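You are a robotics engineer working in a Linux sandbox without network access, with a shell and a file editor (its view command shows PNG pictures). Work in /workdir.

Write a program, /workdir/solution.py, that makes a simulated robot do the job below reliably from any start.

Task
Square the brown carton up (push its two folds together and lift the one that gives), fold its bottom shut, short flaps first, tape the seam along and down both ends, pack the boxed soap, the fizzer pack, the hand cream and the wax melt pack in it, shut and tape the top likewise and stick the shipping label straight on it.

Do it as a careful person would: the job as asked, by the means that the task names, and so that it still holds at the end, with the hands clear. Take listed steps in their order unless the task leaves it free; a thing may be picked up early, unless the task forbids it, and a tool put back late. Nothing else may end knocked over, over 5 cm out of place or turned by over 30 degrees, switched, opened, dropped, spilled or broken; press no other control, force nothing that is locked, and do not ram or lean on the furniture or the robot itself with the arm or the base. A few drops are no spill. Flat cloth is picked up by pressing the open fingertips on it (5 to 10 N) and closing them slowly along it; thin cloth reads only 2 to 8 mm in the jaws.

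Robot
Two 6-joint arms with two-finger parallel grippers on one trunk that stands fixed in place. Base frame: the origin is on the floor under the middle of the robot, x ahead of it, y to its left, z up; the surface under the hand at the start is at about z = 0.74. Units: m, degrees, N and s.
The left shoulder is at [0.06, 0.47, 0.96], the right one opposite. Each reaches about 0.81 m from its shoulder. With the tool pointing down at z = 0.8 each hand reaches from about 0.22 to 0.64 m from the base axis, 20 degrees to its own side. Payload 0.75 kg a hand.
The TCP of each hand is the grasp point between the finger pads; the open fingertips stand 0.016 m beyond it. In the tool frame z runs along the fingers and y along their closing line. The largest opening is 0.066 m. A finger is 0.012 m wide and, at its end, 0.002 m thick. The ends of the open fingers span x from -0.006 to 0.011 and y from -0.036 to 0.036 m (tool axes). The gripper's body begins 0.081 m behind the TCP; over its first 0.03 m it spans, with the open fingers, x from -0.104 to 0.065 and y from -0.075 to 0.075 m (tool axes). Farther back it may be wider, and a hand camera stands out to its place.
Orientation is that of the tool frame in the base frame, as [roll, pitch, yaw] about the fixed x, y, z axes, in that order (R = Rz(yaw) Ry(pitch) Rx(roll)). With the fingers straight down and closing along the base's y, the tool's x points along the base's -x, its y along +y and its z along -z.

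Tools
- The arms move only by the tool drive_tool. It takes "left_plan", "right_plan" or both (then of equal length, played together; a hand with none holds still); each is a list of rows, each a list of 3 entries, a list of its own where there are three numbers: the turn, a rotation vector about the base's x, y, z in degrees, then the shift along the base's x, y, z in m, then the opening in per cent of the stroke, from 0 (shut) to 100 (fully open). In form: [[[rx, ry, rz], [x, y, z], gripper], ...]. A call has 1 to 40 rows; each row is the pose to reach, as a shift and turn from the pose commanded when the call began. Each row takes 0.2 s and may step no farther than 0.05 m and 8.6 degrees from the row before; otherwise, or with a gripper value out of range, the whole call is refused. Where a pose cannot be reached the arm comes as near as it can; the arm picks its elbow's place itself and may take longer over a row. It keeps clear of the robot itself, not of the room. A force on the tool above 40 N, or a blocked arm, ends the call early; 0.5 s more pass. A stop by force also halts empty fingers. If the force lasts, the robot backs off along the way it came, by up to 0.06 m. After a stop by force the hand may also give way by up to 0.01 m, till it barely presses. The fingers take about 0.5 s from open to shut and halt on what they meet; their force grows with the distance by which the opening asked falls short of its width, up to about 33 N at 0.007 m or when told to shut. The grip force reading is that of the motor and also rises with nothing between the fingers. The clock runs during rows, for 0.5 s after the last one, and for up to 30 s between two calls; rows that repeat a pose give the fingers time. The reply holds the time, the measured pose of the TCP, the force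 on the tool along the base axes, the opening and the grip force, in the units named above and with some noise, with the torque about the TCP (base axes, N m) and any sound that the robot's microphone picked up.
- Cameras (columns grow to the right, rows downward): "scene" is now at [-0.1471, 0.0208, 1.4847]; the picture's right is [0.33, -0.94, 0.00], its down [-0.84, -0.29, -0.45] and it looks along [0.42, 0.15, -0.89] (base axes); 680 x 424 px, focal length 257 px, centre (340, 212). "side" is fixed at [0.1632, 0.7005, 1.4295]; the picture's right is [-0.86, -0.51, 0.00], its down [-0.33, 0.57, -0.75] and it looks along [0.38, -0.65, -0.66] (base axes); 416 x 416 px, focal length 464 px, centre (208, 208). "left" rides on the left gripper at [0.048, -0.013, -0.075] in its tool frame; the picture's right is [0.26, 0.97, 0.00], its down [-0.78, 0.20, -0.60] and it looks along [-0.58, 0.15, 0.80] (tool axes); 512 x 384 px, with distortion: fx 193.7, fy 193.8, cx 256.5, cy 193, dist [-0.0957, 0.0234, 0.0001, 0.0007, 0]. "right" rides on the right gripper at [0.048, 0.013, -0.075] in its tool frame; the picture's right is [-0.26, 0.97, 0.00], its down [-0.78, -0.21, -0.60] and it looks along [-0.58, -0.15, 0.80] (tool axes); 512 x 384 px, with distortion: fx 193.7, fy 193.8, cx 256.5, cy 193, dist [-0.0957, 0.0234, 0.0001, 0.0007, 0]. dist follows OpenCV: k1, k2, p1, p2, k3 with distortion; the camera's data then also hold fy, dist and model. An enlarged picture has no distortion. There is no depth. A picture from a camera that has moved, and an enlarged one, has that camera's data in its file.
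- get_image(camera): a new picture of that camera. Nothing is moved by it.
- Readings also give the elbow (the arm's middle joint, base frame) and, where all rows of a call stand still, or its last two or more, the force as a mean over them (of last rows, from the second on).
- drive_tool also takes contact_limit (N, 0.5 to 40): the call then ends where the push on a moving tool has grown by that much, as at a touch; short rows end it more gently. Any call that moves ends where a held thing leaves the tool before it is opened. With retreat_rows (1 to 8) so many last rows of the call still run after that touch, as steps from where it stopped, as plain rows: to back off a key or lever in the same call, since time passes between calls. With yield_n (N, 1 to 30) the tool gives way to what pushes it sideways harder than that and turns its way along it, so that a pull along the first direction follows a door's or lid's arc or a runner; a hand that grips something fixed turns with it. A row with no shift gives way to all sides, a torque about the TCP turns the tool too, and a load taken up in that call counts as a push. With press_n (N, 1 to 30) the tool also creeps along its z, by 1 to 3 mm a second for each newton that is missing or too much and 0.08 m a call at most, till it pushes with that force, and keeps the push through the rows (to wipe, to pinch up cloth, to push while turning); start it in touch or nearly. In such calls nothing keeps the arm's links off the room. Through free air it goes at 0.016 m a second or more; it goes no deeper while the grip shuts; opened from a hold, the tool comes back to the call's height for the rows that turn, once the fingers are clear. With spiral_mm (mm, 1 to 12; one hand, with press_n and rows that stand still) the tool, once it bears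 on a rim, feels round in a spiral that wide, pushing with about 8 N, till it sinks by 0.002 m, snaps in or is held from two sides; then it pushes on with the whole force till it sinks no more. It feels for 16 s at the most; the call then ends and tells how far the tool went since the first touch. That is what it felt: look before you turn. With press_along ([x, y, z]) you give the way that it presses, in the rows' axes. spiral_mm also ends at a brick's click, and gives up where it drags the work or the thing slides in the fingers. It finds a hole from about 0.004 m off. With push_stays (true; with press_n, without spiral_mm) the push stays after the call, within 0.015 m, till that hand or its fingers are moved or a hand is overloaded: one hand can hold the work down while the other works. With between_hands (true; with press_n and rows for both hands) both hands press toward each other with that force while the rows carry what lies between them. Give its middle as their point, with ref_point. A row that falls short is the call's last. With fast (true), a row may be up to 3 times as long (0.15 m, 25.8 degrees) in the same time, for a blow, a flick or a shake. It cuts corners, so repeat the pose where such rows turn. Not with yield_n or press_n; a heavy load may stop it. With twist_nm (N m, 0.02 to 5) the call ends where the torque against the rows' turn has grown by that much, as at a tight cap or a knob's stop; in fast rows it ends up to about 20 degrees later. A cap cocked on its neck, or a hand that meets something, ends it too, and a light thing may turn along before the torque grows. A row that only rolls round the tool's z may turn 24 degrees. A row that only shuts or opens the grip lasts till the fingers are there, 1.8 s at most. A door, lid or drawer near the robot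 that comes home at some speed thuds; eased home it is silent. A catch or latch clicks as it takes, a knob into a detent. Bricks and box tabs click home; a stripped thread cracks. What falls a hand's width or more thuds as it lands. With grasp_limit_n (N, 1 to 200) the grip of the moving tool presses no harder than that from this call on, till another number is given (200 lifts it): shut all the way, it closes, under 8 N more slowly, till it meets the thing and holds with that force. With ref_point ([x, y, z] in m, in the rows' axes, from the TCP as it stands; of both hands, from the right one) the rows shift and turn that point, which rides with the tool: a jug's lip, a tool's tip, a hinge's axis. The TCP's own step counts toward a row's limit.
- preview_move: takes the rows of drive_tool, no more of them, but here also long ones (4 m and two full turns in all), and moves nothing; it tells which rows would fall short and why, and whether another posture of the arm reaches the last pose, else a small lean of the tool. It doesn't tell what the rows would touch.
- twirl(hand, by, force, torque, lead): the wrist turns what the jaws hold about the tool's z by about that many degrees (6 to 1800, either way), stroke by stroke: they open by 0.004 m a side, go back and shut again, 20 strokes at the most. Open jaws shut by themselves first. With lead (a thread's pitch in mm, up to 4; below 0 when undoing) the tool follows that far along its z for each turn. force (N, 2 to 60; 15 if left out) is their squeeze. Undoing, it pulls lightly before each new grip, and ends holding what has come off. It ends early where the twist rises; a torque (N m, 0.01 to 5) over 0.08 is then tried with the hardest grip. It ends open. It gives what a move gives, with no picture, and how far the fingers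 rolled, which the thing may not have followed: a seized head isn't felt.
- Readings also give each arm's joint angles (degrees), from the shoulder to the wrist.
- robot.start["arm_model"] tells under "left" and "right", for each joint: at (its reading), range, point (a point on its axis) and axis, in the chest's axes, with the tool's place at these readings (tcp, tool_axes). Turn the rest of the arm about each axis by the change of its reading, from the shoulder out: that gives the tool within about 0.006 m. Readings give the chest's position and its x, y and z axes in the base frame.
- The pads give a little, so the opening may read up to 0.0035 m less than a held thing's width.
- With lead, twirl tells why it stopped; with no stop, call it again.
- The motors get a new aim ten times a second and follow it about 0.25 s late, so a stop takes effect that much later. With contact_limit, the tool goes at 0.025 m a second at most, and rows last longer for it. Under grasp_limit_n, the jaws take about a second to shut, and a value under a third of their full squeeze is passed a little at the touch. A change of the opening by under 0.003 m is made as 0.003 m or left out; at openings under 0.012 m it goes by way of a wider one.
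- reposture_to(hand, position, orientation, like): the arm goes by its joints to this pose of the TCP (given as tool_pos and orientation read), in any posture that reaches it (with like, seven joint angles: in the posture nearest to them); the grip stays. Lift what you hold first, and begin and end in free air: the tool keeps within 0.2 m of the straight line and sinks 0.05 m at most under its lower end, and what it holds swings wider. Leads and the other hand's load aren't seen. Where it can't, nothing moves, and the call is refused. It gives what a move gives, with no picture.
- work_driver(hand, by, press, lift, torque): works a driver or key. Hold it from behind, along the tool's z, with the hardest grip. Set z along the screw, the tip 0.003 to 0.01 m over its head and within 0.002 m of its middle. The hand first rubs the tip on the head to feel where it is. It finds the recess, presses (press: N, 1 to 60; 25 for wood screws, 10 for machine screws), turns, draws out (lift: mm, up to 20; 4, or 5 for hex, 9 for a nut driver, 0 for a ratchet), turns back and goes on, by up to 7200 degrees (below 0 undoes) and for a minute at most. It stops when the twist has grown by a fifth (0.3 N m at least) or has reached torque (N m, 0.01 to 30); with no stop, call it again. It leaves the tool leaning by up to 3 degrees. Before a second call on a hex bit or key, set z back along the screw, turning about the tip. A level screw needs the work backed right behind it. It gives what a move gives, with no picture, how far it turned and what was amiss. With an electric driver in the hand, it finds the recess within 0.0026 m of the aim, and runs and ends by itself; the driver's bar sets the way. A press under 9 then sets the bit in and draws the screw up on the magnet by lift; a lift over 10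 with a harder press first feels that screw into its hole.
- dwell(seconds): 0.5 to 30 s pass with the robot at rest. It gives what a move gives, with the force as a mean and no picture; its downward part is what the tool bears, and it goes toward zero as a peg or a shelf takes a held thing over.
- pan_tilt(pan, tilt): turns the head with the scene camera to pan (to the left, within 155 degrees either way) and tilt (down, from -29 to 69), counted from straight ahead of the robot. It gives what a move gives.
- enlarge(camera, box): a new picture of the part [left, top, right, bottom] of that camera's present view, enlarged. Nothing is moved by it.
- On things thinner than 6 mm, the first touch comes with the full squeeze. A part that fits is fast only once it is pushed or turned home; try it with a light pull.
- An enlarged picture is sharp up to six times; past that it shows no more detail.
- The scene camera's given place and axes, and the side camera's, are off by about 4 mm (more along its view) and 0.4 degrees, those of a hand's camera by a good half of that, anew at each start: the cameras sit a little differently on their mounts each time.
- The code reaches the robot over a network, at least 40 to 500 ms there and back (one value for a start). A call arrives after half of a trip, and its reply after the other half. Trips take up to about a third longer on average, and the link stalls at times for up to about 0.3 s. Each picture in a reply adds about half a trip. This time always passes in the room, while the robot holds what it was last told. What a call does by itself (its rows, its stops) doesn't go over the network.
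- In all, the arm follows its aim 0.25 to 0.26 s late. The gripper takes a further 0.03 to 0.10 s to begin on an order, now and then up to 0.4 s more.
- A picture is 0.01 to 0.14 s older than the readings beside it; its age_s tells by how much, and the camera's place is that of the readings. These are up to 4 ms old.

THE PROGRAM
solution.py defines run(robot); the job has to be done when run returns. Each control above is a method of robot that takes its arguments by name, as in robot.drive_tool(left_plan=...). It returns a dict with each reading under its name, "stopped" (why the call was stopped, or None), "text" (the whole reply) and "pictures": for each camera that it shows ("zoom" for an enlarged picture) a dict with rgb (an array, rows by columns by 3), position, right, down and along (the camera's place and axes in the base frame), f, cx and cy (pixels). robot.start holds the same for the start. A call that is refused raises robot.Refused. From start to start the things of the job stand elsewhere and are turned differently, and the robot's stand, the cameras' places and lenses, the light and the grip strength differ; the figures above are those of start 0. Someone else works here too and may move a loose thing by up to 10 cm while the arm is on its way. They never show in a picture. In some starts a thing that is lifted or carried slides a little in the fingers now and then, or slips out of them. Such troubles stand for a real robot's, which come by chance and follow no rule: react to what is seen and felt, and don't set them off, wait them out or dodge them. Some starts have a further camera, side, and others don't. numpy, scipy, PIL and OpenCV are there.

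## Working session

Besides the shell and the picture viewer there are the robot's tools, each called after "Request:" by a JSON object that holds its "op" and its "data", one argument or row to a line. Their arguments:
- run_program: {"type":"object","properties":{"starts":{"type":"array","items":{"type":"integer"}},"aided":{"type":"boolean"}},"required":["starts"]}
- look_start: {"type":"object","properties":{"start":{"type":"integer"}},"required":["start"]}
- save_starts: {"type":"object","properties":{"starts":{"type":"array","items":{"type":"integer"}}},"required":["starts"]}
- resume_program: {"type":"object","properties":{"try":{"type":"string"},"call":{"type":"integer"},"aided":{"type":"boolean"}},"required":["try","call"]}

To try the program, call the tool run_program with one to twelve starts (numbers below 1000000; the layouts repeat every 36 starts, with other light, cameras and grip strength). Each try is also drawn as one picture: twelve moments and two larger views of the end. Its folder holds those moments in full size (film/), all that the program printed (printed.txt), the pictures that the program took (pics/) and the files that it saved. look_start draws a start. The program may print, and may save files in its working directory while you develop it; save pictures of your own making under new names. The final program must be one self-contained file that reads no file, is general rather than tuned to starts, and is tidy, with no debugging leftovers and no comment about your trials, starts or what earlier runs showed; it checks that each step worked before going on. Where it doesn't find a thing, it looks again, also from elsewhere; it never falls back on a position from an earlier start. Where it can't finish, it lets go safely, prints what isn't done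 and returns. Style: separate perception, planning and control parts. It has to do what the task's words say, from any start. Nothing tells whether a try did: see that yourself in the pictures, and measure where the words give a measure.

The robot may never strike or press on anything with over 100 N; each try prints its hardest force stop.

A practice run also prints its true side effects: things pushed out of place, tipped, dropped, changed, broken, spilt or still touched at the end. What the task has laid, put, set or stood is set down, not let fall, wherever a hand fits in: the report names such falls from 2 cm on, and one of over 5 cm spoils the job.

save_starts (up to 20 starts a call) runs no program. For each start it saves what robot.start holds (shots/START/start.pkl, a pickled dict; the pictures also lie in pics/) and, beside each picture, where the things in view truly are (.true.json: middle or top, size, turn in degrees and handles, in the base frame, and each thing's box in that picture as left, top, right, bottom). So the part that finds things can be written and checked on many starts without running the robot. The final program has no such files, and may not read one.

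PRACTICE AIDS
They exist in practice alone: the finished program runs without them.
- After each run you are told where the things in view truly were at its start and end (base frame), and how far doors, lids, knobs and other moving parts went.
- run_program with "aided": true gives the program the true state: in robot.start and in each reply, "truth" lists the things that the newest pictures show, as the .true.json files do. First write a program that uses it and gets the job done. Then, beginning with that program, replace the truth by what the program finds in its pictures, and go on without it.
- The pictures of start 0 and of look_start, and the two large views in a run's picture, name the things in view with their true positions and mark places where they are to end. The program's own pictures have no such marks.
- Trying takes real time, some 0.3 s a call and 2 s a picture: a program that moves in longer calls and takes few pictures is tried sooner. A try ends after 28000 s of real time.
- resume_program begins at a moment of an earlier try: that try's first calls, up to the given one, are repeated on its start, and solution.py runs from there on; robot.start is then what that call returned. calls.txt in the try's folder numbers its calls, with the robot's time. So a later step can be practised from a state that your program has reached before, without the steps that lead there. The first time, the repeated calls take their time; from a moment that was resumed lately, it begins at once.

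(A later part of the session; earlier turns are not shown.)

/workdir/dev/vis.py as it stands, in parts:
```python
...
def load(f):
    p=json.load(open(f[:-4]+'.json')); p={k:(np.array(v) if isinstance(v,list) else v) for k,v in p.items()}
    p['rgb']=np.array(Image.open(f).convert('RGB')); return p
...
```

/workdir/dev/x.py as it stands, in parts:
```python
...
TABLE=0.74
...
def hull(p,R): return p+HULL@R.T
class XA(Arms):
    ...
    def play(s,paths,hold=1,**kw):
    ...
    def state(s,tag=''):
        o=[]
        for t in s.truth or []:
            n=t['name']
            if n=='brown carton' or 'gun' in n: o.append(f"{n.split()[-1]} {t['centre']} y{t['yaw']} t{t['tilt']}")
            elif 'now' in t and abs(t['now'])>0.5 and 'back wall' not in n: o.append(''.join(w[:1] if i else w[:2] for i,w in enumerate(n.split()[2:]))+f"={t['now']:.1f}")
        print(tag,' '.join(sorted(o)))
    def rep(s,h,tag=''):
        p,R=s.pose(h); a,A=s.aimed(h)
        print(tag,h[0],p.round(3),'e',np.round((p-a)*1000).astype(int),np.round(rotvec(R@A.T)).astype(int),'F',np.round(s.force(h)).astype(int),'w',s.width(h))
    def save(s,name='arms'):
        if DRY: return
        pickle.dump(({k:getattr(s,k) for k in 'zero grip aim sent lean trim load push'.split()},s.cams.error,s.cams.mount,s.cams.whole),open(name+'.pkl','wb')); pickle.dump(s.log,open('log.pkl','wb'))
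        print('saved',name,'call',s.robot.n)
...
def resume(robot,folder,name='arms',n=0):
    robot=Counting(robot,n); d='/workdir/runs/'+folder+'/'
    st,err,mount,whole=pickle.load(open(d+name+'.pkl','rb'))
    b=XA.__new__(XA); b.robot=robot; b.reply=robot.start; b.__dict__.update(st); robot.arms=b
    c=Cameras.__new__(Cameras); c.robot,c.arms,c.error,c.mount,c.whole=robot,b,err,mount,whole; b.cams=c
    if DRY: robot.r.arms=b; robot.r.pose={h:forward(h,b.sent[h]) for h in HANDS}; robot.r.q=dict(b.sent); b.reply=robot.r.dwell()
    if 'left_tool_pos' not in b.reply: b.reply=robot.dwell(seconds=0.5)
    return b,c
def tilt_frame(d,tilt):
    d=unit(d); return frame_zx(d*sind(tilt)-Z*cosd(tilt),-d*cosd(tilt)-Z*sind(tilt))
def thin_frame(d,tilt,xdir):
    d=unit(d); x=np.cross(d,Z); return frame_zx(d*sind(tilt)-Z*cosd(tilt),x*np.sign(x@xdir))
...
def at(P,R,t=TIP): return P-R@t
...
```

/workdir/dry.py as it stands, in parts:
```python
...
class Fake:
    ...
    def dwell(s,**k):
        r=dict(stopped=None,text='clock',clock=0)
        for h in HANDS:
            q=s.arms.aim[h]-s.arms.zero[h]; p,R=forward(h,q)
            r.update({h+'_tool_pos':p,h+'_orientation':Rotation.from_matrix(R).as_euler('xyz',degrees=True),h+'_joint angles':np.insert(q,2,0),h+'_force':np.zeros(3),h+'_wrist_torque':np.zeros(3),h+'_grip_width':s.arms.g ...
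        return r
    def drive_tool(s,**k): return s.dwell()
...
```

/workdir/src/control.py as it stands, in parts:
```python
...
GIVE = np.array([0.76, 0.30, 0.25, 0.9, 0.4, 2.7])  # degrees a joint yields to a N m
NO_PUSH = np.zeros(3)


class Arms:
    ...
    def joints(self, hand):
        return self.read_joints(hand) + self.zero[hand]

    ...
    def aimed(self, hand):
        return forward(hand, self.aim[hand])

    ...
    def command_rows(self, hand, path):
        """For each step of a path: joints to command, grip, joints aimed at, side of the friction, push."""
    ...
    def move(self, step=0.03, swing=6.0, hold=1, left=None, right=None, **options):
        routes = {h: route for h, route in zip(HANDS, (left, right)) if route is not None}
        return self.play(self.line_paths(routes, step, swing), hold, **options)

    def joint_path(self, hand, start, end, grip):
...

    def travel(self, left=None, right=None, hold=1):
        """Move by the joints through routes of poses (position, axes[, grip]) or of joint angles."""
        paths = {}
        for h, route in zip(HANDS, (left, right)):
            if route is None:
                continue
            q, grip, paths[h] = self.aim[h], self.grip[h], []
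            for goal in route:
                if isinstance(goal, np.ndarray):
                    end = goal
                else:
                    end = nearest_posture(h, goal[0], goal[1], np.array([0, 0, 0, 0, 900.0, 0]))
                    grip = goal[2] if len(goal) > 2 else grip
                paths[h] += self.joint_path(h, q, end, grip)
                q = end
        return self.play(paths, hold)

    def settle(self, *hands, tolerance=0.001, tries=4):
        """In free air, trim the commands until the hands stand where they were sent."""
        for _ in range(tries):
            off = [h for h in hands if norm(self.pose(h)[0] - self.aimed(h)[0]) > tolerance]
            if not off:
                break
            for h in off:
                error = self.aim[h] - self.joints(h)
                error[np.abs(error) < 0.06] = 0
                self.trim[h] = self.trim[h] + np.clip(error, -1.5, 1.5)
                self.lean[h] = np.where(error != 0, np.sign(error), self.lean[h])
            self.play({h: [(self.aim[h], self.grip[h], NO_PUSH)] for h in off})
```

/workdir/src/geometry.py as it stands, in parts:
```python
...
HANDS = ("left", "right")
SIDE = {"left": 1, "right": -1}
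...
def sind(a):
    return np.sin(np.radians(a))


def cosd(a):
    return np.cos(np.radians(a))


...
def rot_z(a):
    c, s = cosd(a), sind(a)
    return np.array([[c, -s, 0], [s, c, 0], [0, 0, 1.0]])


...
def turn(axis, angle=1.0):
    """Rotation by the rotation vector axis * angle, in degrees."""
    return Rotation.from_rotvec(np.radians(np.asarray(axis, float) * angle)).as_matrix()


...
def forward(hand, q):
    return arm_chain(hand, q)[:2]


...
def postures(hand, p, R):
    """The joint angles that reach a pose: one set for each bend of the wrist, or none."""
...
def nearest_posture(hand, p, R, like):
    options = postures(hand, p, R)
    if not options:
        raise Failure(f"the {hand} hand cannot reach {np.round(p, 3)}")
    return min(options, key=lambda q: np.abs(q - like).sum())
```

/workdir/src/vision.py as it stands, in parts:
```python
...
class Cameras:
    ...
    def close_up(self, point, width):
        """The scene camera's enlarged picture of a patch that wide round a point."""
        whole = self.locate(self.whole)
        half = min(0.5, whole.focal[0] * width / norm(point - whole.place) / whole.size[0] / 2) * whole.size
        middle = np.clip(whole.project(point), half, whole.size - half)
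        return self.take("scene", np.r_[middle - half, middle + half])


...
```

```bash
cd /workdir; cat src/vision.py; cat dry.py; ls runs | tail -5; python3 -c "
import json;d=json.load(open('shots/2/pics/000_scene.true.json'));print(type(d));
for t in (d if isinstance(d,list) else d.get('things',d)): print(t)" | cut -c1-420
```

```text
from control import *
import cv2
from scipy import sparse
from scipy.sparse.linalg import spsolve

# ======================================================================
# Perception: cameras and their calibration
# ======================================================================


class View:
    """A picture with the place, axes (right, down, along) and lens of its camera."""

    def __init__(self, camera, picture):
        self.camera = camera
        self.rgb = np.asarray(picture["rgb"])
        self.place = np.array(picture["position"], float)
        self.axes = Rotation.from_matrix(np.column_stack([picture[k] for k in ("right", "down", "along")])).as_matrix()
        self.told = self.place, self.axes
        self.joints = None
        self.focal = np.array([picture["f"], picture.get("fy", picture["f"])])
        self.middle = np.array([picture["cx"], picture["cy"]])
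        self.dist = np.array(picture.get("dist", np.zeros(5)), float)
        self.size = np.array(self.rgb.shape[1::-1])

    def project(self, points):
        d = (np.asarray(points, float) - self.place) @ self.axes
        depth = np.maximum(d[..., 2], 1e-3)
        x, y = d[..., 0] / depth, d[..., 1] / depth
        k1, k2, p1, p2, k3 = self.dist
        r = x * x + y * y
        s = 1 + k1 * r + k2 * r * r + k3 * r ** 3
        bent = np.stack([x * s + 2 * p1 * x * y + p2 * (r + 2 * x * x), y * s + p1 * (r + 2 * y * y) + 2 * p2 * x * y], -1)
        return self.middle + self.focal * bent

    def own_rays(self, pixels):
        """Unit rays through pixels, in the camera's axes."""
        flat = ((np.asarray(pixels, float) - self.middle) / self.focal).reshape(-1, 1, 2)
        if self.dist.any():
            flat = cv2.undistortPointsIter(flat, np.eye(3), self.dist, None, None, (cv2.TERM_CRITERIA_COUNT, 20, 0))
        rays = np.column_stack([flat[:, 0], np.ones(len(flat))])
        return (rays / np.linalg.norm(rays, axis=1, keepdims=True)).reshape(np.shape(pixels)[:-1] + (3,))

    def on_plane(self, pixels, point, normal=Z):
        rays = self.own_rays(pixels) @ self.axes.T
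        return self.place + rays * ((point - self.place) @ normal / (rays @ normal))[..., None]

    def inside(self, pixels, margin=1):
        return ((pixels > margin) & (pixels < self.size - margin)).all(-1)

    def sample(self, points, image=None):
        """Colours (or values of an image of the picture's size) where a grid of points shows."""
        uv = (self.project(points) - 0.5).astype(np.float32)
        return cv2.remap(self.rgb if image is None else image, uv[..., 0], uv[..., 1], cv2.INTER_LINEAR,
                         borderMode=cv2.BORDER_REPLICATE)


class Cameras:
    """Takes pictures and puts their cameras where they truly are."""

    def __init__(self, robot, arms):
        self.robot, self.arms = robot, arms
        self.error = {camera: np.zeros(6) for camera in HANDS + ("scene",)}  # shift (m) and turn (degrees)
        self.mount, self.whole = {}, None
        for h in HANDS:
            p, R = arms.read_pose(h)
            view = View(h, robot.start["pictures"][h])
            self.mount[h] = R.T @ (view.place - p), R.T @ view.axes

    def locate(self, view):
        error = self.error[view.camera]
        if view.camera in HANDS:
            p, R = forward(view.camera, view.joints + self.arms.zero[view.camera])
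            offset, axes = self.mount[view.camera]
            view.place, view.axes = p + R @ (offset + error[:3]), R @ turn(error[3:]) @ axes
        else:
            view.place, view.axes = view.told[0] + error[:3], turn(error[3:]) @ view.told[1]
        return view

    def take(self, camera, box=None):
        if box is None:
            view = View(camera, self.robot.get_image(camera=camera)["pictures"][camera])
        else:
            view = View(camera, self.robot.enlarge(camera=camera, box=[int(round(b)) for b in box])["pictures"]["zoom"])
        if camera in HANDS:
            offset, axes = self.mount[camera]
            R = view.axes @ axes.T
            view.joints = nearest_posture(camera, view.place - R @ offset, R, self.arms.read_joints(camera))
        elif box is None:
            self.whole = view
        return self.locate(view)

    def close_up(self, point, width):
        """The scene camera's enlarged picture of a patch that wide round a point."""
        whole = self.locate(self.whole)
        half = min(0.5, whole.focal[0] * width / norm(point - whole.place) / whole.size[0] / 2) * whole.size
        middle = np.clip(whole.project(point), half, whole.size - half)
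        return self.take("scene", np.r_[middle - half, middle + half])


def features(view):
    """Rays and descriptors of the picture's distinct spots, leaving out the robot's dark hands."""
    dark = cv2.morphologyEx((view.rgb.max(2) < 70).astype(np.uint8), cv2.MORPH_OPEN, np.ones((7, 7)))
    mask = 1 - cv2.dilate(dark, np.ones((11, 11))) if view.camera in HANDS else None
    grey = cv2.cvtColor(view.rgb, cv2.COLOR_RGB2GRAY)
    spots, marks = cv2.SIFT_create(1200, contrastThreshold=0.02).detectAndCompute(grey, mask)
    if len(spots) < 2:
        return np.zeros((0, 3)), np.zeros((0, 128))
    return view.own_rays(np.array([s.pt for s in spots]) + 0.25), np.sqrt(marks / marks.sum(1, keepdims=True))


def matches(first, second):
    """Pairs of rays, of two pictures, that show the same spot."""
    if min(len(first[0]), len(second[0])) < 10:
        return []
    distance = np.sqrt(np.maximum(2 - 2 * first[1] @ second[1].T, 0))
    best, two = distance.argmin(1), np.partition(distance, 1, axis=1)
    good = (two[:, 0] < 0.75 * two[:, 1]) & (distance.argmin(0)[best] == np.arange(len(best)))
    a, b = first[0][good], second[0][best[good]]
    if len(a) < 10:
        return []
    _, kept = cv2.findEssentialMat(a[:, :2] / a[:, 2:], b[:, :2] / b[:, 2:], np.eye(3), cv2.RANSAC, 0.999, 0.005)
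    if kept is None or kept.sum() < 10:
        return []
    return list(zip(a[kept.ravel() > 0], b[kept.ravel() > 0]))


def tracks(views):
    """Spots seen in three pictures or more: picture, spot and ray of each sighting, and the spots' places."""
    found, parent = [features(view) for view in views], {}

    def root(key):
        while parent.setdefault(key, key) != key:
            key = parent[key]
        return key

    for j, view in enumerate(views):
        for i in range(j):
            if view.camera in HANDS or views[i].camera in HANDS:
                for a, b in matches(found[i], found[j]):
                    parent[root((i, *a))] = root((j, *b))
    groups = {}
    for key in list(parent):
        groups.setdefault(root(key), []).append(key)
    sightings, places = [], []
    for group in groups.values():
        if len(group) < 3 or len({key[0] for key in group}) < len(group):
            continue
        origins = np.array([views[key[0]].place for key in group])
        rays = np.array([views[key[0]].axes @ key[1:] for key in group])
        across = np.eye(3) - rays[:, :, None] * rays[:, None, :]
        if np.linalg.eigvalsh(across.sum(0))[0] < 0.02:
            continue
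        place = np.linalg.solve(across.sum(0), np.einsum("nij,nj->i", across, origins))
        if all(unit(place - o) @ ray > cosd(9) for o, ray in zip(origins, rays)):
            sightings += [(key[0], len(places), *key[1:]) for key in group]
            places.append(place)
    table = np.array(sightings).reshape(-1, 5)
    return table[:, 0].astype(int), table[:, 1].astype(int), table[:, 2:], np.array(places)


def calibrate(cameras, views):
    """Bundle adjustment for the joints' zeros and the cameras' mounts; gives the good sightings of each view."""
    seen_in, spot, own_rays, places = tracks(views)
    if len(places) < 20:
        return np.zeros(len(views), int)
    first = {"left": 0, "right": 12, "scene": 24}
    spread = np.r_[np.tile([1.0, 1.0, 1.0, 2.5, 2.5, 2.5] + [0.003] * 3 + [0.3] * 3, 2), [0.005] * 3, [0.5] * 3,
                   np.concatenate([np.repeat([0.001, 0.18] if v.camera in HANDS else [2e-5, 0.005], 3) for v in views])]
    values, count, scale = np.zeros(len(spread)), len(spot), np.repeat([1, np.pi / 180], 3)
    for step in range(25):
        for h in HANDS:
            cameras.arms.zero[h], cameras.error[h] = values[first[h]:first[h] + 12].reshape(2, 6).copy()
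        cameras.error["scene"] = values[24:30].copy()
        effect = np.zeros((len(views), 6, len(values)))
        for i, view in enumerate(views):
            cameras.locate(view)
            k, own = first[view.camera], 30 + 6 * i
            view.place, view.axes = view.place + values[own:own + 3], turn(values[own + 3:own + 6]) @ view.axes
            effect[i, :, own:own + 6] = np.diag(scale)
            if view.camera in HANDS:
                q = view.joints + cameras.arms.zero[view.camera]
                effect[i, :, k:k + 6] = np.radians(jacobian(view.camera, q, view.place))
                effect[i, :, k + 6:k + 12] = np.kron(np.eye(2), forward(view.camera, q)[1]) * scale
            else:
                effect[i, :, k:k + 6] = np.diag(scale)
        rays = np.einsum("nij,nj->ni", np.array([v.axes for v in views])[seen_in], own_rays)
        towards = places[spot] - np.array([v.place for v in views])[seen_in]
        far = np.linalg.norm(towards, axis=1, keepdims=True)
        towards /= far
        miss = np.linalg.norm(towards - rays, axis=1)
        weight = 1 / np.hypot(1, miss / max(0.003, 0.05 * 0.7 ** step)) / 0.002
        across = (np.eye(3) - towards[:, :, None] * towards[:, None, :]) / far[:, :, None]
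        blocks = np.concatenate([-across, np.cross(np.eye(3), rays[:, None, :]), across], 2) * weight[:, None, None]
        columns = np.hstack([seen_in[:, None] * 6 + np.arange(6), 6 * len(views) + spot[:, None] * 3 + np.arange(3)])
        slope = sparse.csr_matrix((blocks.ravel(), (np.repeat(np.arange(3 * count), 9), np.repeat(columns, 3, 0).ravel())))
        slope = slope @ sparse.block_diag([sparse.csr_matrix(effect.reshape(-1, len(values))), sparse.eye(places.size)])
        prior = np.r_[spread ** -2, np.ones(places.size)]
        pull = slope.T @ ((towards - rays) * weight[:, None]).ravel() + prior * np.r_[values, np.zeros(places.size)]
        change = spsolve((slope.T @ slope + sparse.diags(prior)).tocsc(), -pull)
        values, places = values + change[:len(values)], places + change[len(values):].reshape(-1, 3)
    return np.bincount(seen_in[miss < 0.006], minlength=len(views))
"""kinematic dry run of solution.py (no physics)"""
import os,sys; os.environ['DRY']='1'; sys.path.insert(0,'/workdir/dev')
from x import *
class Fake:
    class Refused(Exception): pass
    start={}
    def dwell(s,**k):
        r=dict(stopped=None,text='clock',clock=0)
        for h in HANDS:
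            q=s.arms.aim[h]-s.arms.zero[h]; p,R=forward(h,q)
            r.update({h+'_tool_pos':p,h+'_orientation':Rotation.from_matrix(R).as_euler('xyz',degrees=True),h+'_joint angles':np.insert(q,2,0),h+'_force':np.zeros(3),h+'_wrist_torque':np.zeros(3),h+'_grip_width':s.arms.grip[h]*.00066})
        return r
    def drive_tool(s,**k): return s.dwell()
XA.pose=XA.aimed; XA.settle=lambda *a,**k:None; XA.rep=lambda *a,**k:None; XA.state=lambda *a,**k:None
Cameras.close_up=Cameras.take=lambda *a,**k:None
import solution; solution.run(Fake())
034_start2
035_start2
036_start2
037_start2
038_start2
<class 'dict'>
{'name': 'brown carton', 'centre': [0.343, 0.183, 0.742], 'size': [0.22, 0.101, 0.004], 'yaw': -87.0, 'tilt': 0, 'foot_top_z': [0.74, 0.743]}
{'name': 'boxed soap', 'centre': [0.705, 0.406, 0.763], 'size': [0.078, 0.05, 0.03], 'yaw': 171.0, 'tilt': 0, 'foot_top_z': [0.748, 0.778], 'box': [199, 130, 225, 155]}
{'name': 'brown carton inside', 'top': [0.298, 0.18, 0.818], 'size': [0.208, 0.138], 'yaw': -87.0}
{'name': 'fizzer pack', 'centre': [0.603, 0.423, 0.767], 'size': [0.078, 0.042, 0.038], 'yaw': 171.0, 'tilt': 0, 'foot_top_z': [0.748, 0.786], 'box': [185, 150, 212, 178]}
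{'name': 'hand cream', 'centre': [0.69, 0.325, 0.764], 'size': [0.085, 0.036, 0.032], 'yaw': 171.0, 'tilt': 0, 'foot_top_z': [0.748, 0.78], 'box': [225, 132, 247, 158]}
{'name': 'wax melt pack', 'centre': [0.587, 0.344, 0.761], 'size': [0.07, 0.052, 0.026], 'yaw': 171.0, 'tilt': 0, 'foot_top_z': [0.748, 0.774], 'box': [210, 157, 237, 181]}
{'name': 'shipping label', 'centre': [0.366, -0.224, 0.815], 'size': [0.076, 0.114, 0.0], 'yaw': -88.0, 'tilt': 0, 'foot_top_z': [0.814, 0.816], 'box': [408, 196, 447, 234]}
{'name': 'pink rosette', 'centre': [0.488, 0.524, 0.786], 'size': [0.051, 0.041, 0.055], 'yaw': -90.0, 'tilt': 6, 'foot_top_z': [0.757, 0.816], 'box': [139, 183, 160, 196]}
{'name': 'brown carton back bottom flap', 'centre': [0.262, 0.028, 0.751], 'handles': [[0.234, -0.009, 0.751]], 'moves': 'turns', 'axis': [0.05, -1.0, 0.0], 'pivot': [0.3, 0.03, 0.751], 'now': 0.0, 'shut_open': [90.0, 0.0], 'box': [283, 248, 372, 281]}
{'name': 'brown carton back wall', 'centre': [0.351, 0.033, 0.751], 'moves': 'turns', 'axis': [-1.0, -0.05, 0.0], 'pivot': [0.357, -0.077, 0.749], 'now': 178.0, 'shut_open': [90.0, 0.0], 'box': [283, 216, 370, 254]}
{'name': 'hat box price card', 'centre': [0.562, 0.52, 0.783], 'size': [0.042, 0.002, 0.07], 'yaw': -90.0, 'tilt': 2, 'foot_top_z': [0.748, 0.818], 'box': [148, 162, 168, 174]}
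{'name': 'brown carton back top flap', 'centre': [0.44, 0.038, 0.751], 'handles': [[0.469, 0.04, 0.751]], 'moves': 'turns', 'axis': [-0.05, 1.0, 0.0], 'pivot': [0.402, 0.036, 0.751], 'now': 0.0, 'shut_open': [90.0, 0.0], 'box': [286, 195, 364, 221]}
{'name': 'brown carton front bottom flap', 'centre': [0.254, 0.178, 0.742], 'handles': [[0.223, 0.212, 0.742]], 'moves': 'turns', 'axis': [-0.05, 1.0, 0.0], 'pivot': [0.292, 0.18, 0.742], 'now': 0.0, 'shut_open': [90.0, 0.0], 'box': [264, 255, 310, 282]}
{'name': 'brown carton left bottom flap', 'centre': [0.256, 0.213, 0.748], 'handles': [[0.228, 0.188, 0.749]], 'moves': 'turns', 'axis': [0.05, -1.0, 0.03], 'pivot': [0.294, 0.215, 0.748], 'now': 0.0, 'shut_open': [90.0, 0.0], 'box': [221, 252, 282, 283]}
{'name': 'greeting card pick', 'centre': [0.628, 0.522, 0.805], 'size': [0.056, 0.004, 0.115], 'yaw': -90.0, 'tilt': 2, 'foot_top_z': [0.747, 0.864], 'box': [145, 134, 170, 158]}
{'name': 'brown carton left wall', 'centre': [0.341, 0.218, 0.748], 'moves': 'turns', 'axis': [-1.0, -0.05, 0.0], 'pivot': [0.345, 0.143, 0.749], 'now': 2.0, 'shut_open': [90.0, 0.0], 'box': [224, 222, 284, 257]}
```

View /workdir/start0/pics/000_side.png

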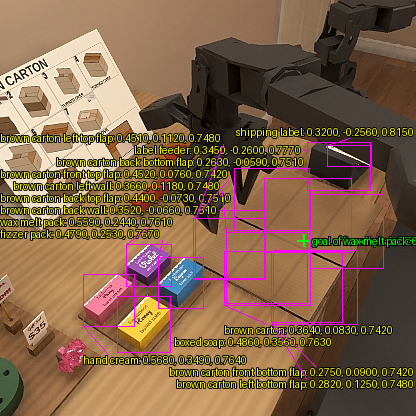

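```bash
cd /workdir; ls runs/038_start2 runs/038_start2/* | head -50; cat runs/038_start2/printed.txt | cut -c1-200
```

```text
runs/038_start2/calls.txt
runs/038_start2/film.png
runs/038_start2/printed.txt
runs/038_start2/solution.py

runs/038_start2:
calls.txt
film
film.png
pics
printed.txt
solution.py

runs/038_start2/film:
00_172s.png
01_172s.png
02_182s.png
03_182s.png
04_182s.png
05_192s.png
06_192s.png
07_203s.png
08_203s.png
09_203s.png
10_203s.png
11_203s.png

runs/038_start2/pics:
125_zoom.json
125_zoom.png
127_zoom.json
127_zoom.png
129_zoom.json
129_zoom.png
132_zoom.json
132_zoom.png
134_zoom.json
134_zoom.png
136_zoom.json
136_zoom.png
139_zoom.json
139_zoom.png
141_zoom.json
141_zoom.png
144_zoom.json
144_zoom.png
press th 100.8 y [0.111, 0.748] 3
 r [0.327 0.042 0.923] e [ 0  7 28] [ 3 -1  0] F [ -6 -12  27] w 0.0643
left off th 100.2 y [0.111, 0.742] 0
 r [0.326 0.048 0.922] e [ 0 13 28] [ 3 -1  0] F [-1  0 21] w 0.0631
118 th 135.0 y [0.058, 0.742] 0
 r [0.321 0.077 0.88 ] e [-5  4  2] [0 0 1] F [-2 -4 12] w 0.0648
90 th 119.1 y [0.033, 0.742] 0
 r [0.325 0.019 0.905] e [-1  1  1] [0 0 0] F [3 5 0] w 0.0655
free th 118.1 y [-0.023, 0.742] 0
 r [ 0.326 -0.04   0.906] e [-1  2  2] [0 0 0] F [ 3  4 -1] w 0.0655
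again th 129.5 y [-0.052, 0.742] 0
 r [ 0.323 -0.046  0.89 ] e [-2 13 12] [ 2 -1  0] F [ 3  8 16] w 0.0624
127 th 135.0 y [-0.053, 0.742] 0
 r [ 0.321 -0.035  0.881] e [-3 11 15] [ 2 -1  0] F [-5 -4 22] w 0.0639
Traceback (most recent call last):
  File "solution.py", line 20, in run
    b.move(right=[row(t,0,0,up) for t,up in[(over-5,0),(over-15,.002),(over-25,.005),(90,.008)]],step=.006,hold=2); look('90')
                                                                                                                    ~~~~^^^^^^
  File "solution.py", line 14, in look
    print(tag,'th',b.T('brown carton left wall')['now'],'y',t and t['centre'][1:],t and t['tilt']); b.rep('right')
                   ~~~~~~~~~~~~~~~~~~~~~~~~~~~~~^^^^^^^
TypeError: 'NoneType' object is not subscriptable
```

```bash
cd /workdir; cat runs/030_start2/solution.py; cut -c1-170 runs/030_start2/printed.txt | tail -22
```

```text
import sys; sys.path.insert(0,'/workdir/dev')
from x import *
def run(robot):
    b,c=resume(robot,'026_start2','s',45)
    c0=np.array([.343,.183,TABLE]); ex=rot_z(-87)@X
    c1=np.array([.323,.165,TABLE]); e1=-Y
    def pts(c0,ex,h,F=0):
        L=tilt_frame(ex,10); R=tilt_frame(-ex,25)
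        return (at(c0-.06*ex+Z*(h+.008),L),L,0,-Z*F),(at(c0+.21*ex+Z*(h+.010),R),R,0,-Z*F)
    l,r=pts(c0,ex,.06); b.travel(left=[l],right=[r])
    l,r=pts(c0,ex,.015); b.move(left=[l],right=[r]); b.settle(*HANDS)
    l,r=zip(pts(c0,ex,0,4),pts(c1,e1,0,4),pts(c1,e1,0.003,0),pts(c1,e1,.03)); b.move(left=l,right=r,step=.01)
    c.close_up(c1+.07*e1,.55); b.state('slid'); b.save('slid')
    c0,ex=flat_pose(b)
    L=thin_frame(ex,32,-X); R=thin_frame(-ex,12,-X)
    TL=np.array([.0015,-.002,.016]); TR=np.array([.0015,-.033,.016])
    PL=c0-.11*ex; PR=c0+.26*ex
    b.move(left=[(at(PL-.012*ex+.03*Z,L,TL),L)],right=[(at(PR+.012*ex+.03*Z,R,TR),R,100)])
    b.move(left=[(at(PL-.008*ex+.006*Z,L,TL),L)],right=[(at(PR+.010*ex+.006*Z,R,TR),R)],step=.01); b.settle(*HANDS)
    b.move(left=[(at(PL-.008*ex+.001*Z,L,TL),L,0,-Z*3)],right=[(at(PR+.010*ex-.001*Z,R,TR),R,100,-Z*3)],step=.003)
    b.rep('left'); b.rep('right')
    zl=(b.pose('left')[0]+b.pose('left')[1]@TL)[2]-TABLE; zr=(b.pose('right')[0]+b.pose('right')[1]@TR)[2]-TABLE; print('touch',zl,zr)
    b.move(left=[(at(PL-.008*ex+(zl+.0014)*Z,L,TL),L,0,0*Z)],right=[(at(PR+.010*ex+(zr+.008)*Z,R,TR),R,100,0*Z)],step=.003); b.settle(*HANDS,tolerance=.0005)
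    b.rep('left'); b.rep('right')
    def row(th,F,up=0):
        P=c0+.11*ex+.15*(cosd(th)*ex+sind(th)*Z)+(zr+.0028+up)*Z; d=unit(P-PL-.0035*Z)
        Rr=thin_frame(-ex,12+np.clip(th-20,0,60)/6,-X)
        return dict(left=[(at(PL+(zl+.0014)*Z,L,TL),L,0,F*(d@ex)*ex)],right=[(at(P,Rr,TR),Rr,100,-F*d)])
    for th,F,up in[(2,2,0),(2,12,0),(10,12,.003),(10,16,.003),(10,20,.003),(10,24,.003),(10,28,.003),(20,20,.005),(30,16,.005),(45,12,.005),(60,9,.005),(80,8,.005)]:
        ok=b.move(**row(th,F,up),step=.005,hold=2)
        c.close_up(c0+.07*ex+.03*Z,.5); b.state(f'th{th} F{F}'); b.rep('left'); b.rep('right')
        if not ok or norm(b.pose('right')[0]-b.aimed('right')[0])>.025: break
    b.save()
th10 F24 carton [0.33, 0.167, 0.742] y-91.0 t0 lew=10.7
 l [0.331 0.285 0.755] e [ 0 -1 -1] [0 0 0] F [-2 24  4] w 0.0
 r [ 0.328 -0.06   0.795] e [-2  3  0] [0 0 0] F [  1 -22   0] w 0.0661
th10 F28 carton [0.33, 0.167, 0.742] y-91.0 t0 lew=11.0
 l [0.331 0.285 0.755] e [ 0 -1 -1] [0 0 0] F [-2 27  4] w 0.0
 r [ 0.328 -0.06   0.795] e [-2  3  1] [0 0 0] F [  1 -26   0] w 0.0661
th20 F20 carton [0.329, 0.166, 0.742] y-91.0 t0 lew=21.3 riw=21.3
 l [0.331 0.284 0.755] e [ 0 -2 -1] [ 0  0 -1] F [ 1 18  1] w 0.0
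 r [ 0.329 -0.053  0.821] e [-2  3 -1] [0 0 0] F [  2 -18   0] w 0.066
th30 F16 carton [0.329, 0.165, 0.742] y-91.0 t0 lew=31.6 riw=31.6
 l [0.33  0.283 0.755] e [-1 -3 -1] [ 0  0 -1] F [-2 13  1] w 0.0
 r [ 0.328 -0.043  0.846] e [-2  3  0] [0 0 0] F [  2 -11  -1] w 0.066
th45 F12 carton [0.328, 0.162, 0.742] y-91.0 t0 lew=50.0 riw=50.0
 l [0.33  0.282 0.756] e [-1 -4 -1] [ 0  0 -1] F [ 0  7 -1] w 0.0
 r [ 0.325 -0.016  0.882] e [-5  6  3] [1 0 1] F [ 0 -7  2] w 0.066
th60 F9 carton [0.327, 0.161, 0.743] y-92.0 t0 lew=63.8 riw=63.8
 l [0.33  0.281 0.756] e [-1 -5 -1] [ 0  0 -1] F [1 3 0] w 0.0
 r [0.325 0.011 0.903] e [-5  4 -1] [0 0 0] F [-1 -8  2] w 0.066
th80 F8 carton [0.326, 0.161, 0.743] y-92.0 t1 lew=82.1 riw=82.1
 l [0.329 0.282 0.755] e [-1 -4 -1] [0 0 0] F [-1  4  0] w 0.0
 r [0.325 0.055 0.918] e [-5  1 -5] [-1  0  0] F [-1 -8  2] w 0.066
saved arms call 89
```

```bash
cd /workdir; cat > solution.py <<'E'
import sys; sys.path.insert(0,'/workdir/dev')
from x import *
def run(robot):
    b,c=resume(robot,'030_start2','arms',89)
    c0,ex=np.array([.326,.161,TABLE]),rot_z(-91)@X
    TR=np.array([.0015,-.033,.016])
    def row(c0,th,V,H,up=0):
        P=c0+.11*ex+.15*(cosd(th)*ex+sind(th)*Z)+(.0035+up)*Z; Rr=thin_frame(-ex,22+np.clip(th-80,0,55)*.25,-X)
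        return (at(P,Rr,TR),Rr,100,-V*Z-H*ex)
    def look(tag):
        c.close_up(c0+.06*Z,.5); b.state(tag); b.rep('right')
    p,R=b.aimed('left'); d=.07*ex
    b.move(left=[(p+d,R,0,4*ex)],right=[row(c0+d,80,3,4)],step=.008,hold=2); c0=c0+d; look('shift')
    b.move(right=[row(c0,82,13,3)],step=.004); look('press')
    p,R=b.aimed('left')
    b.move(left=[(p,R,0,0*Z),(p-.05*ex+.005*Z,R),(p-.14*ex+.04*Z,R)],step=.015); look('left off')
    V=lambda t:np.interp(t,[80,100,115,135],[13,13,9,6]); H=lambda t:np.interp(t,[80,100,120,135],[3,2,0,-1])
    for a,e in((84,105),(108,120),(123,135)):
        b.move(right=[row(c0,t,V(t),H(t)) for t in np.arange(a,e+1,3)],step=.006,hold=2); look(e)
    b.move(right=[row(c0,t,0,0,up) for t,up in[(130,0),(120,.001),(110,.002),(100,.004)]],step=.006,hold=2); look('back')
    p,R=b.aimed('right'); b.move(right=[(p+.03*Z+.015*ex,R)],step=.006,hold=2); look('free')
    b.reply=b.robot.dwell(seconds=10); look('10s')
    b.save()
E
python3 dry.py | tail -5
```

```text
(no output)
```

Request:
{"op": "resume_program", "data": {
  "try": "030_start2",
  "call": 89,
  "aided": true
}}

```text
start 2: the program ran to its end; ended at 199 s after 18 calls; force stops 0; side effects: none; picture: runs/039_start2/film.png
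truly, at the start (base frame, m): brown carton middle [0.343, 0.183, 0.742], turned -87.0 degrees; boxed soap middle [0.705, 0.406, 0.763], turned 171.0 degrees; brown carton inside top [0.298, 0.18, 0.818], turned -87.0 degrees; fizzer pack middle [0.603, 0.423, 0.767], turned 171.0 degrees; hand cream middle [0.69, 0.325, 0.764], turned 171.0 degrees; wax melt pack middle [0.587, 0.344, 0.761], turned 171.0 degrees; shipping label middle [0.366, -0.224, 0.815], turned -88.0 degrees; pink rosette middle [0.488, 0.524, 0.786], turned -90.0 degrees; brown carton back bottom flap middle [0.262, 0.028, 0.751], turned to 0.0 degrees (shut 90.0, open 0.0); brown carton back wall middle [0.351, 0.033, 0.751], turned to 178.0 degrees (shut 90.0, open 0.0); hat box price card middle [0.562, 0.52, 0.783], turned -90.0 degrees; brown carton back top flap middle [0.44, 0.038, 0.751], turned to 0.0 degrees (shut 90.0, open 0.0); brown carton front bottom flap middle [0.254, 0.178, 0.742], turned to 0.0 degrees (shut 90.0, open 0.0); brown carton left bottom flap middle [0.256, 0.213, 0.748], turned to 0.0 degrees (shut 90.0, open 0.0); greeting card pick middle [0.628, 0.522, 0.805], turned -90.0 degrees; brown carton left wall middle [0.341, 0.218, 0.748], turned to 2.0 degrees (shut 90.0, open 0.0)
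truly, at the end (base frame, m): brown carton middle [0.324, 0.086, 0.742], turned -91.0 degrees; boxed soap middle [0.705, 0.406, 0.763], turned 171.0 degrees; fizzer pack middle [0.603, 0.423, 0.767], turned 171.0 degrees; hand cream middle [0.69, 0.325, 0.764], turned 171.0 degrees; wax melt pack middle [0.587, 0.344, 0.761], turned 171.0 degrees; shipping label middle [0.366, -0.224, 0.815], turned -88.0 degrees; brown carton back wall middle [0.324, 0.073, 0.895], turned to 94.8 degrees (shut 90.0, open 0.0); brown carton back bottom flap middle [0.235, 0.075, 0.895], turned to 0.0 degrees (shut 90.0, open 0.0); brown carton back top flap middle [0.412, 0.071, 0.895], turned to 0.0 degrees (shut 90.0, open 0.0); brown carton right wall middle [0.321, -0.032, 0.818], turned to 85.2 degrees (shut 90.0, open 0.0); brown carton right bottom flap middle [0.236, -0.03, 0.818], turned to -0.0 degrees (shut 90.0, open 0.0); brown carton left wall middle [0.326, 0.191, 0.819], turned to 85.2 degrees (shut 90.0, open 0.0); brown carton right top flap middle [0.406, -0.034, 0.818], turned to -0.0 degrees (shut 90.0, open 0.0); brown carton left bottom flap middle [0.241, 0.193, 0.819], turned to 0.0 degrees (shut 90.0, open 0.0); brown carton left top flap middle [0.411, 0.19, 0.819], turned to 0.0 degrees (shut 90.0, open 0.0); pink rosette middle [0.488, 0.524, 0.786], turned -90.0 degrees
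truly, parts that move: brown carton back bottom flap turns from 90 (shut) to 0 (open) degrees: 0 at the start, 0 to 0 on the way, 0 at the end; brown carton back wall turns from 90 (shut) to 0 (open) degrees: 178 at the start, 45 to 178 on the way, 94.8 at the end; brown carton back top flap turns from 90 (shut) to 0 (open) degrees: 0 at the start, 0 to 0 on the way, 0 at the end; brown carton front bottom flap turns from 90 (shut) to 0 (open) degrees: 0 at the start, 0 to 0.2 on the way, 0.2 at the end; brown carton left bottom flap turns from 90 (shut) to 0 (open) degrees: 0 at the start, 0 to 0 on the way, 0 at the end; brown carton left wall turns from 90 (shut) to 0 (open) degrees: 2 at the start, 2 to 135 on the way, 85.2 at the end; brown carton right wall turns from 90 (shut) to 0 (open) degrees: 82.1 at the start, 78.1 to 135 on the way, 85.2 at the end; brown carton left top flap turns from 90 (shut) to 0 (open) degrees: 0 at the start, 0 to 0 on the way, 0 at the end
shift carton [0.323, 0.097, 0.743] y-92.0 t0 lew=78.1 riw=78.1
 r [ 0.321 -0.019  0.917] e [-3  2 -1] [0 0 0] F [3 3 2] w 0.0657
press carton [0.323, 0.097, 0.743] y-92.0 t1 lew=80.3 riw=80.3
 r [ 0.322 -0.014  0.918] e [-3  1 -1] [0 0 0] F [-4 -6 17] w 0.0651
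left off carton [0.323, 0.097, 0.742] y-92.0 t0 lew=80.0 riw=80.0
 r [ 0.322 -0.013  0.918] e [-3  2 -1] [0 0 0] F [-2 -5 17] w 0.0651
105 carton [0.323, 0.097, 0.742] y-92.0 t0 lew=104.1 riw=104.1
 r [0.324 0.046 0.919] e [-1  4  1] [0 0 0] F [-1  0 14] w 0.0639
120 carton [0.323, 0.097, 0.742] y-92.0 t0 lew=119.2 riw=119.2
 r [0.324 0.08  0.906] e [-2  5  2] [0 0 0] F [0 1 9] w 0.064
135 carton [0.325, 0.088, 0.742] y-91.0 t0 lew=135.0 riw=135.0
 r [0.33  0.103 0.883] e [ 4 -1  1] [0 0 0] F [-3 -7 11] w 0.0651
back carton [0.324, 0.086, 0.742] y-91.0 t0 lew=101.2 riw=101.2
 r [0.325 0.029 0.923] e [ 0  0 -1] [0 0 0] F [ 2  5 -1] w 0.0655
free carton [0.324, 0.086, 0.742] y-91.0 t0 lew=85.2 riw=85.2
 r [0.324 0.014 0.953] e [-1  0 -1] [0 0 0] F [3 6 0] w 0.0655
10s carton [0.324, 0.086, 0.742] y-91.0 t0 lew=85.2 riw=85.2
 r [0.324 0.013 0.954] e [-1 -1  0] [0 0 0] F [ 3  4 -1] w 0.0655
saved arms call 107
```

```bash
cd /workdir
cat > solution.py <<'E'
import sys; sys.path.insert(0,'/workdir/dev')
from x import *
CORNER=np.array([-.006,0,.016])
def run(robot):
    b,c=resume(robot,'039_start2','arms',107)
    M=np.array([.324,.080,TABLE+.0785]); l=rot_z(-1)@Y
    def hands(M,beta,gap,F,l=l):
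        o={}
        for h in HANDS:
            d=-SIDE[h]*l; R=turn(l,beta)@tilt_frame(d,52)
            o[h]=(at(M-d*(.1135+gap),R,CORNER),R,100,F*d+(F>0)*.5*Z)
        return o
    def go(rows,**k): return b.move(**{h:[r[h] for r in rows] for h in HANDS},**k)
    def look(tag,M):
        c.close_up(M,.5); b.state(tag); b.rep('left'); b.rep('right')
    p,R=b.aimed('left'); b.move(left=[(p+.12*Z,R)])
    r=hands(M+.11*Z,-45,.04,0); b.travel(left=[r['left']],right=[r['right']])
    go([hands(M,-45,.02,0)]); b.settle(*HANDS); look('near',M)
    go([hands(M,-45,0,0),hands(M,-45,0,8)],step=.005,hold=2); look('squeeze',M)
    def mid(phi): return np.array([.324+.02*sind(2*phi),.08,TABLE+.015+.128*sind(phi)+.0785*cosd(phi)])
    go([hands(mid(0),-45,0,8,Y)],step=.005); look('lift',M)
    go([hands(mid(f),f-45,0,8,Y) for f in range(5,46,5)]); look('45',M)
    go([hands(mid(f),f-45,0,8,Y) for f in range(50,91,5)]); M=mid(90); look('90',M)
    M=M-.016*Z
    go([hands(M,45,0,8,Y)],step=.004); look('down',M)
    go([hands(M,45,0,0,Y),hands(M,45,.025,0,Y)],step=.005); look('free',M)
    for t in b.truth or []:
        if 'carton' in t['name']: print({k:v for k,v in t.items() if k in('name','centre','size','yaw','tilt','pivot','axis','top')})
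    b.save()
E
python3 dry.py | tail -5
```

```text
  WARN left margin 25 jump 4 sing 1 q [ 19.  -8. 153. -65. -43. -17.]
  WARN right margin 43 jump 5 sing 2 q [ 53.   6. 135. -14. -26. -42.]
```

```bash
cd /workdir; cat > /tmp/a.py <<'E'
import sys; sys.path.insert(0,'/workdir/dev')
from x import *
CORNER=np.array([-.006,0,.016])
for tilt in(52,):
  for z in(.8185,.87,.92):
    for h in HANDS:
        o=[]
        for beta in(-60,-45,-30,-15,0,15,30,45,60):
            d=-SIDE[h]*Y; R=turn(Y,beta)@tilt_frame(d,tilt); p=at(np.array([.33,.08,z])-d*.1135,R,CORNER)
            P=postures(h,p,R); o.append(' '.join('%d'%v for v in P[0][2:]) if P else '-')
        print(tilt,z,h[0],' | '.join(o))
E
python3 /tmp/a.py
```

```text
52 0.8185 l 151 157 75 112 | 150 147 59 131 | 146 130 48 156 | 140 108 44 -174 | 134 89 47 -147 | 127 76 55 -126 | 120 69 64 -110 | 114 65 74 -97 | 108 64 83 -86
52 0.8185 r 128 -176 55 113 | 127 172 42 131 | 124 152 32 158 | 119 123 29 -165 | 114 98 34 -132 | 108 85 44 -110 | 101 79 55 -95 | 95 77 66 -83 | 89 78 76 -72
52 0.87 l 154 155 63 118 | 151 141 48 140 | 146 119 40 170 | 140 96 41 -158 | 133 80 48 -133 | 127 70 57 -115 | 120 65 67 -102 | 114 64 77 -90 | 109 64 86 -80
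52 0.87 r 130 -176 47 112 | 128 171 33 133 | 124 144 24 167 | 119 108 25 -148 | 113 87 34 -118 | 108 77 45 -100 | 102 74 57 -87 | 96 74 67 -76 | 91 77 77 -66
52 0.92 l 154 151 50 126 | 150 131 38 155 | 144 104 35 -169 | 138 83 41 -140 | 131 71 50 -120 | 125 65 61 -105 | 119 62 71 -93 | 114 62 80 -83 | 109 64 89 -73
52 0.92 r 130 -175 38 111 | 127 168 24 136 | 122 127 17 -174 | 117 89 24 -127 | 111 75 35 -104 | 106 70 47 -90 | 100 70 59 -79 | 95 72 69 -69 | 91 75 78 -60
```

```bash
cd /workdir; cat > /tmp/a.py <<'E'
import sys; sys.path.insert(0,'/workdir/dev')
from x import *
CORNER=np.array([.011,0,.016])
for tilt in(43,50):
  for z in(.83,.92):
    for h in HANDS:
        o=[]
        for beta in(-60,-45,-30,-15,0,30,45,60):
            d=-SIDE[h]*Y; R=turn(Y,beta)@tilt_frame(d,tilt)@rot_z(180); p=at(np.array([.33,.08,z])-d*.1135,R,CORNER)
            P=postures(h,p,R); o.append(' '.join('%d'%v for v in P[0][2:])+' z%d'%(1000*hull(p,R)[:,2].min()) if P else '-')
        print(tilt,z,h[0],' | '.join(o))
E
python3 /tmp/a.py
```

```text
43 0.83 l 154 173 68 -68 z783 | 151 161 47 -51 z804 | 146 136 33 -21 z817 | 140 100 31 18 z824 | 132 76 39 49 z832 | 117 58 63 81 z817 | 109 56 75 91 z804 | 103 56 86 100 z783
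43 0.83 r 127 -159 48 -76 z783 | 126 -168 31 -61 z804 | 122 163 17 -28 z817 | 117 102 17 37 z824 | 111 74 29 72 z832 | 96 64 57 98 z817 | 89 65 69 107 z804 | 82 68 81 116 z783
43 0.92 l 155 171 41 -64 z873 | 149 144 24 -31 z894 | 143 95 22 23 z907 | 135 67 33 57 z914 | 128 57 47 74 z922 | 114 53 72 94 z907 | 108 54 83 102 z894 | 103 56 93 110 z873
43 0.92 r 128 -151 34 -86 z873 | 124 -157 15 -73 z894 | 119 98 5 36 z907 | 113 55 20 86 z914 | 107 53 35 97 z922 | 94 58 63 111 z907 | 88 62 74 118 z894 | 83 67 84 125 z873
50 0.83 l 152 159 72 -66 z778 | 150 148 55 -47 z796 | 146 129 44 -21 z800 | 140 105 41 9 z805 | 134 85 45 37 z812 | 120 66 64 72 z800 | 113 63 74 84 z796 | 108 62 84 95 z778
50 0.83 r 128 -173 52 -68 z778 | 127 175 38 -50 z796 | 124 152 28 -21 z800 | 119 118 26 19 z805 | 114 92 33 53 z812 | 101 75 55 88 z800 | 95 74 66 99 z796 | 89 76 77 109 z778
50 0.92 l 154 153 48 -55 z868 | 150 132 36 -25 z886 | 144 103 33 11 z890 | 137 81 39 41 z895 | 131 68 50 61 z902 | 118 60 71 87 z890 | 113 60 81 97 z886 | 109 62 90 106 z868
50 0.92 r 130 -171 37 -71 z868 | 127 172 22 -46 z886 | 122 126 15 6 z890 | 117 84 22 56 z895 | 111 71 35 79 z902 | 100 67 59 102 z890 | 95 70 70 111 z886 | 90 74 79 120 z868
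```

```bash
cd /workdir; python3 - <<'E'
s=open('src/control.py').read()
a=s.index('    def travel(self'); b=s.index('    def settle(self')
s=s[:a]+'''    def bend_over(self, hand, q):
        """Take the wrist through its straight position, which rows cannot follow, to the joint angles q."""
        row = self.command_rows(hand, [(q, self.grip[hand], NO_PUSH)])[-1]
        p, R = forward(hand, row[0])
        self.reply = self.robot.reposture_to(hand=hand, position=p.tolist(), like=np.insert(row[0], 2, 0).tolist(),
                                             orientation=Rotation.from_matrix(R).as_euler("xyz", degrees=True).tolist())
        self.sent[hand], self.grip[hand], self.aim[hand], self.lean[hand], self.push[hand] = row

    def travel(self, left=None, right=None, hold=1, bend=1):
        """Move by the joints through routes of poses (position, axes[, grip]) or of joint angles."""
        paths = {}
        for h, route in zip(HANDS, (left, right)):
            if route is None:
                continue
            q, grip, paths[h] = self.aim[h], self.grip[h], []
            for goal in route:
                if isinstance(goal, np.ndarray):
                    end = goal
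                else:
                    end = nearest_posture(h, goal[0], goal[1], np.array([0, 0, 0, 0, 900.0 * bend, 0]))
                    grip = goal[2] if len(goal) > 2 else grip
                paths[h] += self.joint_path(h, q, end, grip)
                q = end
        for h, path in paths.items():
            straight = [i for i, step in enumerate(path[:-1]) if abs(step[0][4]) < STRAIGHT_WRIST]
            if straight:
                if straight[0] > 0 and not self.play({h: path[:straight[0]]}, 0):
                    return False
                self.bend_over(h, path[straight[-1] + 1][0])
                paths[h] = path[straight[-1] + 1:]
        return self.play(paths, hold)

'''+s[b:]
s=s.replace("NO_PUSH = np.zeros(3)\n","NO_PUSH = np.zeros(3)\nSTRAIGHT_WRIST = 15.0\n")
open('src/control.py','w').write(s)
s=open('dry.py').read()
s=s.replace("    def drive_tool(s,**k): return s.dwell()","    def drive_tool(s,**k): return s.dwell()\n    reposture_to=pan_tilt=drive_tool")
open('dry.py','w').write(s)
s=open('solution.py').read()
s=s.replace("b.travel(left=[r['left']],right=[r['right']])","b.travel(left=[r['left']],right=[r['right']],bend=-1); print(b.aim,b.joints('left'),b.joints('right'))").replace("M+.11*Z,-45,.04,0","M+.07*Z,-45,.05,0")
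open('solution.py','w').write(s)
E
cat > /tmp/a.py <<'E'
import sys; sys.path.insert(0,'/workdir/dev')
from x import *
import pickle
st=pickle.load(open('runs/039_start2/arms.pkl','rb'))[0]
CORNER=np.array([-.006,0,.016]); M=np.array([.324,.080,TABLE+.0785])
for h in HANDS:
    q0=st['aim'][h]; p,R=forward(h,q0); q0=nearest_posture(h,p+.12*Z*(h=='left'),R,q0)
    d=-SIDE[h]*Y; R=turn(Y,-45)@tilt_frame(d,52); q1=postures(h,at(M+.07*Z-d*.1635,R,CORNER),R)[1]
    for t in np.linspace(0,1,6):
        q=q0+t*(q1-q0); p,R=forward(h,q); print(h,q.round(),p.round(3),hull(p,R)[:,2].min().round(3))
E
python3 /tmp/a.py; python3 dry.py | tail -5
```

```text
left [  2.  -6. 132.  38.  59. -20.] [0.332 0.356 0.917] 0.937
left [  5.  -4. 137.  20.  37. -23.] [0.354 0.405 0.868] 0.917
left [  8.  -3. 142.   1.  15. -25.] [0.385 0.425 0.855] 0.889
left [ 11.  -1. 147. -18.  -6. -27.] [0.407 0.397 0.862] 0.874
left [ 14.   0. 151. -36. -28. -30.] [0.39  0.331 0.875] 0.862
left [ 17.   2. 156. -55. -50. -32.] [0.32  0.26  0.892] 0.86
right [56. 25. 79. 18. 54. 50.] [0.325 0.014 0.954] 0.984
right [55. 23. 90. 11. 36. 31.] [ 0.356 -0.007  0.924] 0.949
right [ 54.  20. 102.   4.  18.  13.] [ 0.373 -0.031  0.904] 0.916
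right [ 53.  18. 114.  -3.   1.  -6.] [ 0.374 -0.054  0.893] 0.891
right [ 52.  15. 126.  -9. -17. -24.] [ 0.356 -0.077  0.889] 0.874
right [ 51.  13. 137. -16. -35. -43.] [ 0.32  -0.1    0.892] 0.86
{'left': array([ 15.9042,   2.5389, 155.31  , -57.5363, -50.3385, -31.0678]), 'right': array([ 51.9899,  12.4963, 137.8543, -12.7668, -34.9892, -44.7869])} [ 11.7134   0.1471 148.4623 -29.3794 -18.1985 -27.8552] [ 52.9099  15.2918 124.9478  -6.1143 -15.5313 -24.1777]
```

```bash
cd /workdir; python3 - <<'E'
s=open('solution.py').read()
s=s.replace("b.move(left=[(p+.12*Z,R)])","p2,R2=b.aimed('right'); b.move(left=[(p+.14*Z,R)],right=[(p2+.02*Z-.12*Y,R2)])")
s=s.replace("M+.07*Z,-45,.05,0","M+.09*Z,-45,.07,0")
open('solution.py','w').write(s)
E
python3 dry.py | tail -5
```

```text
{'left': array([  9.816 ,  -3.802 , 155.496 , -68.6254, -49.8687, -22.3893]), 'right': array([ 49.2967,   6.4999, 140.6719, -18.3756, -32.3013, -40.8184])} [  7.4844  -5.0073 148.2311 -38.5329 -17.7859 -20.8741] [ 48.7276   6.5844 133.8568 -11.1012 -17.286  -27.2527]
```

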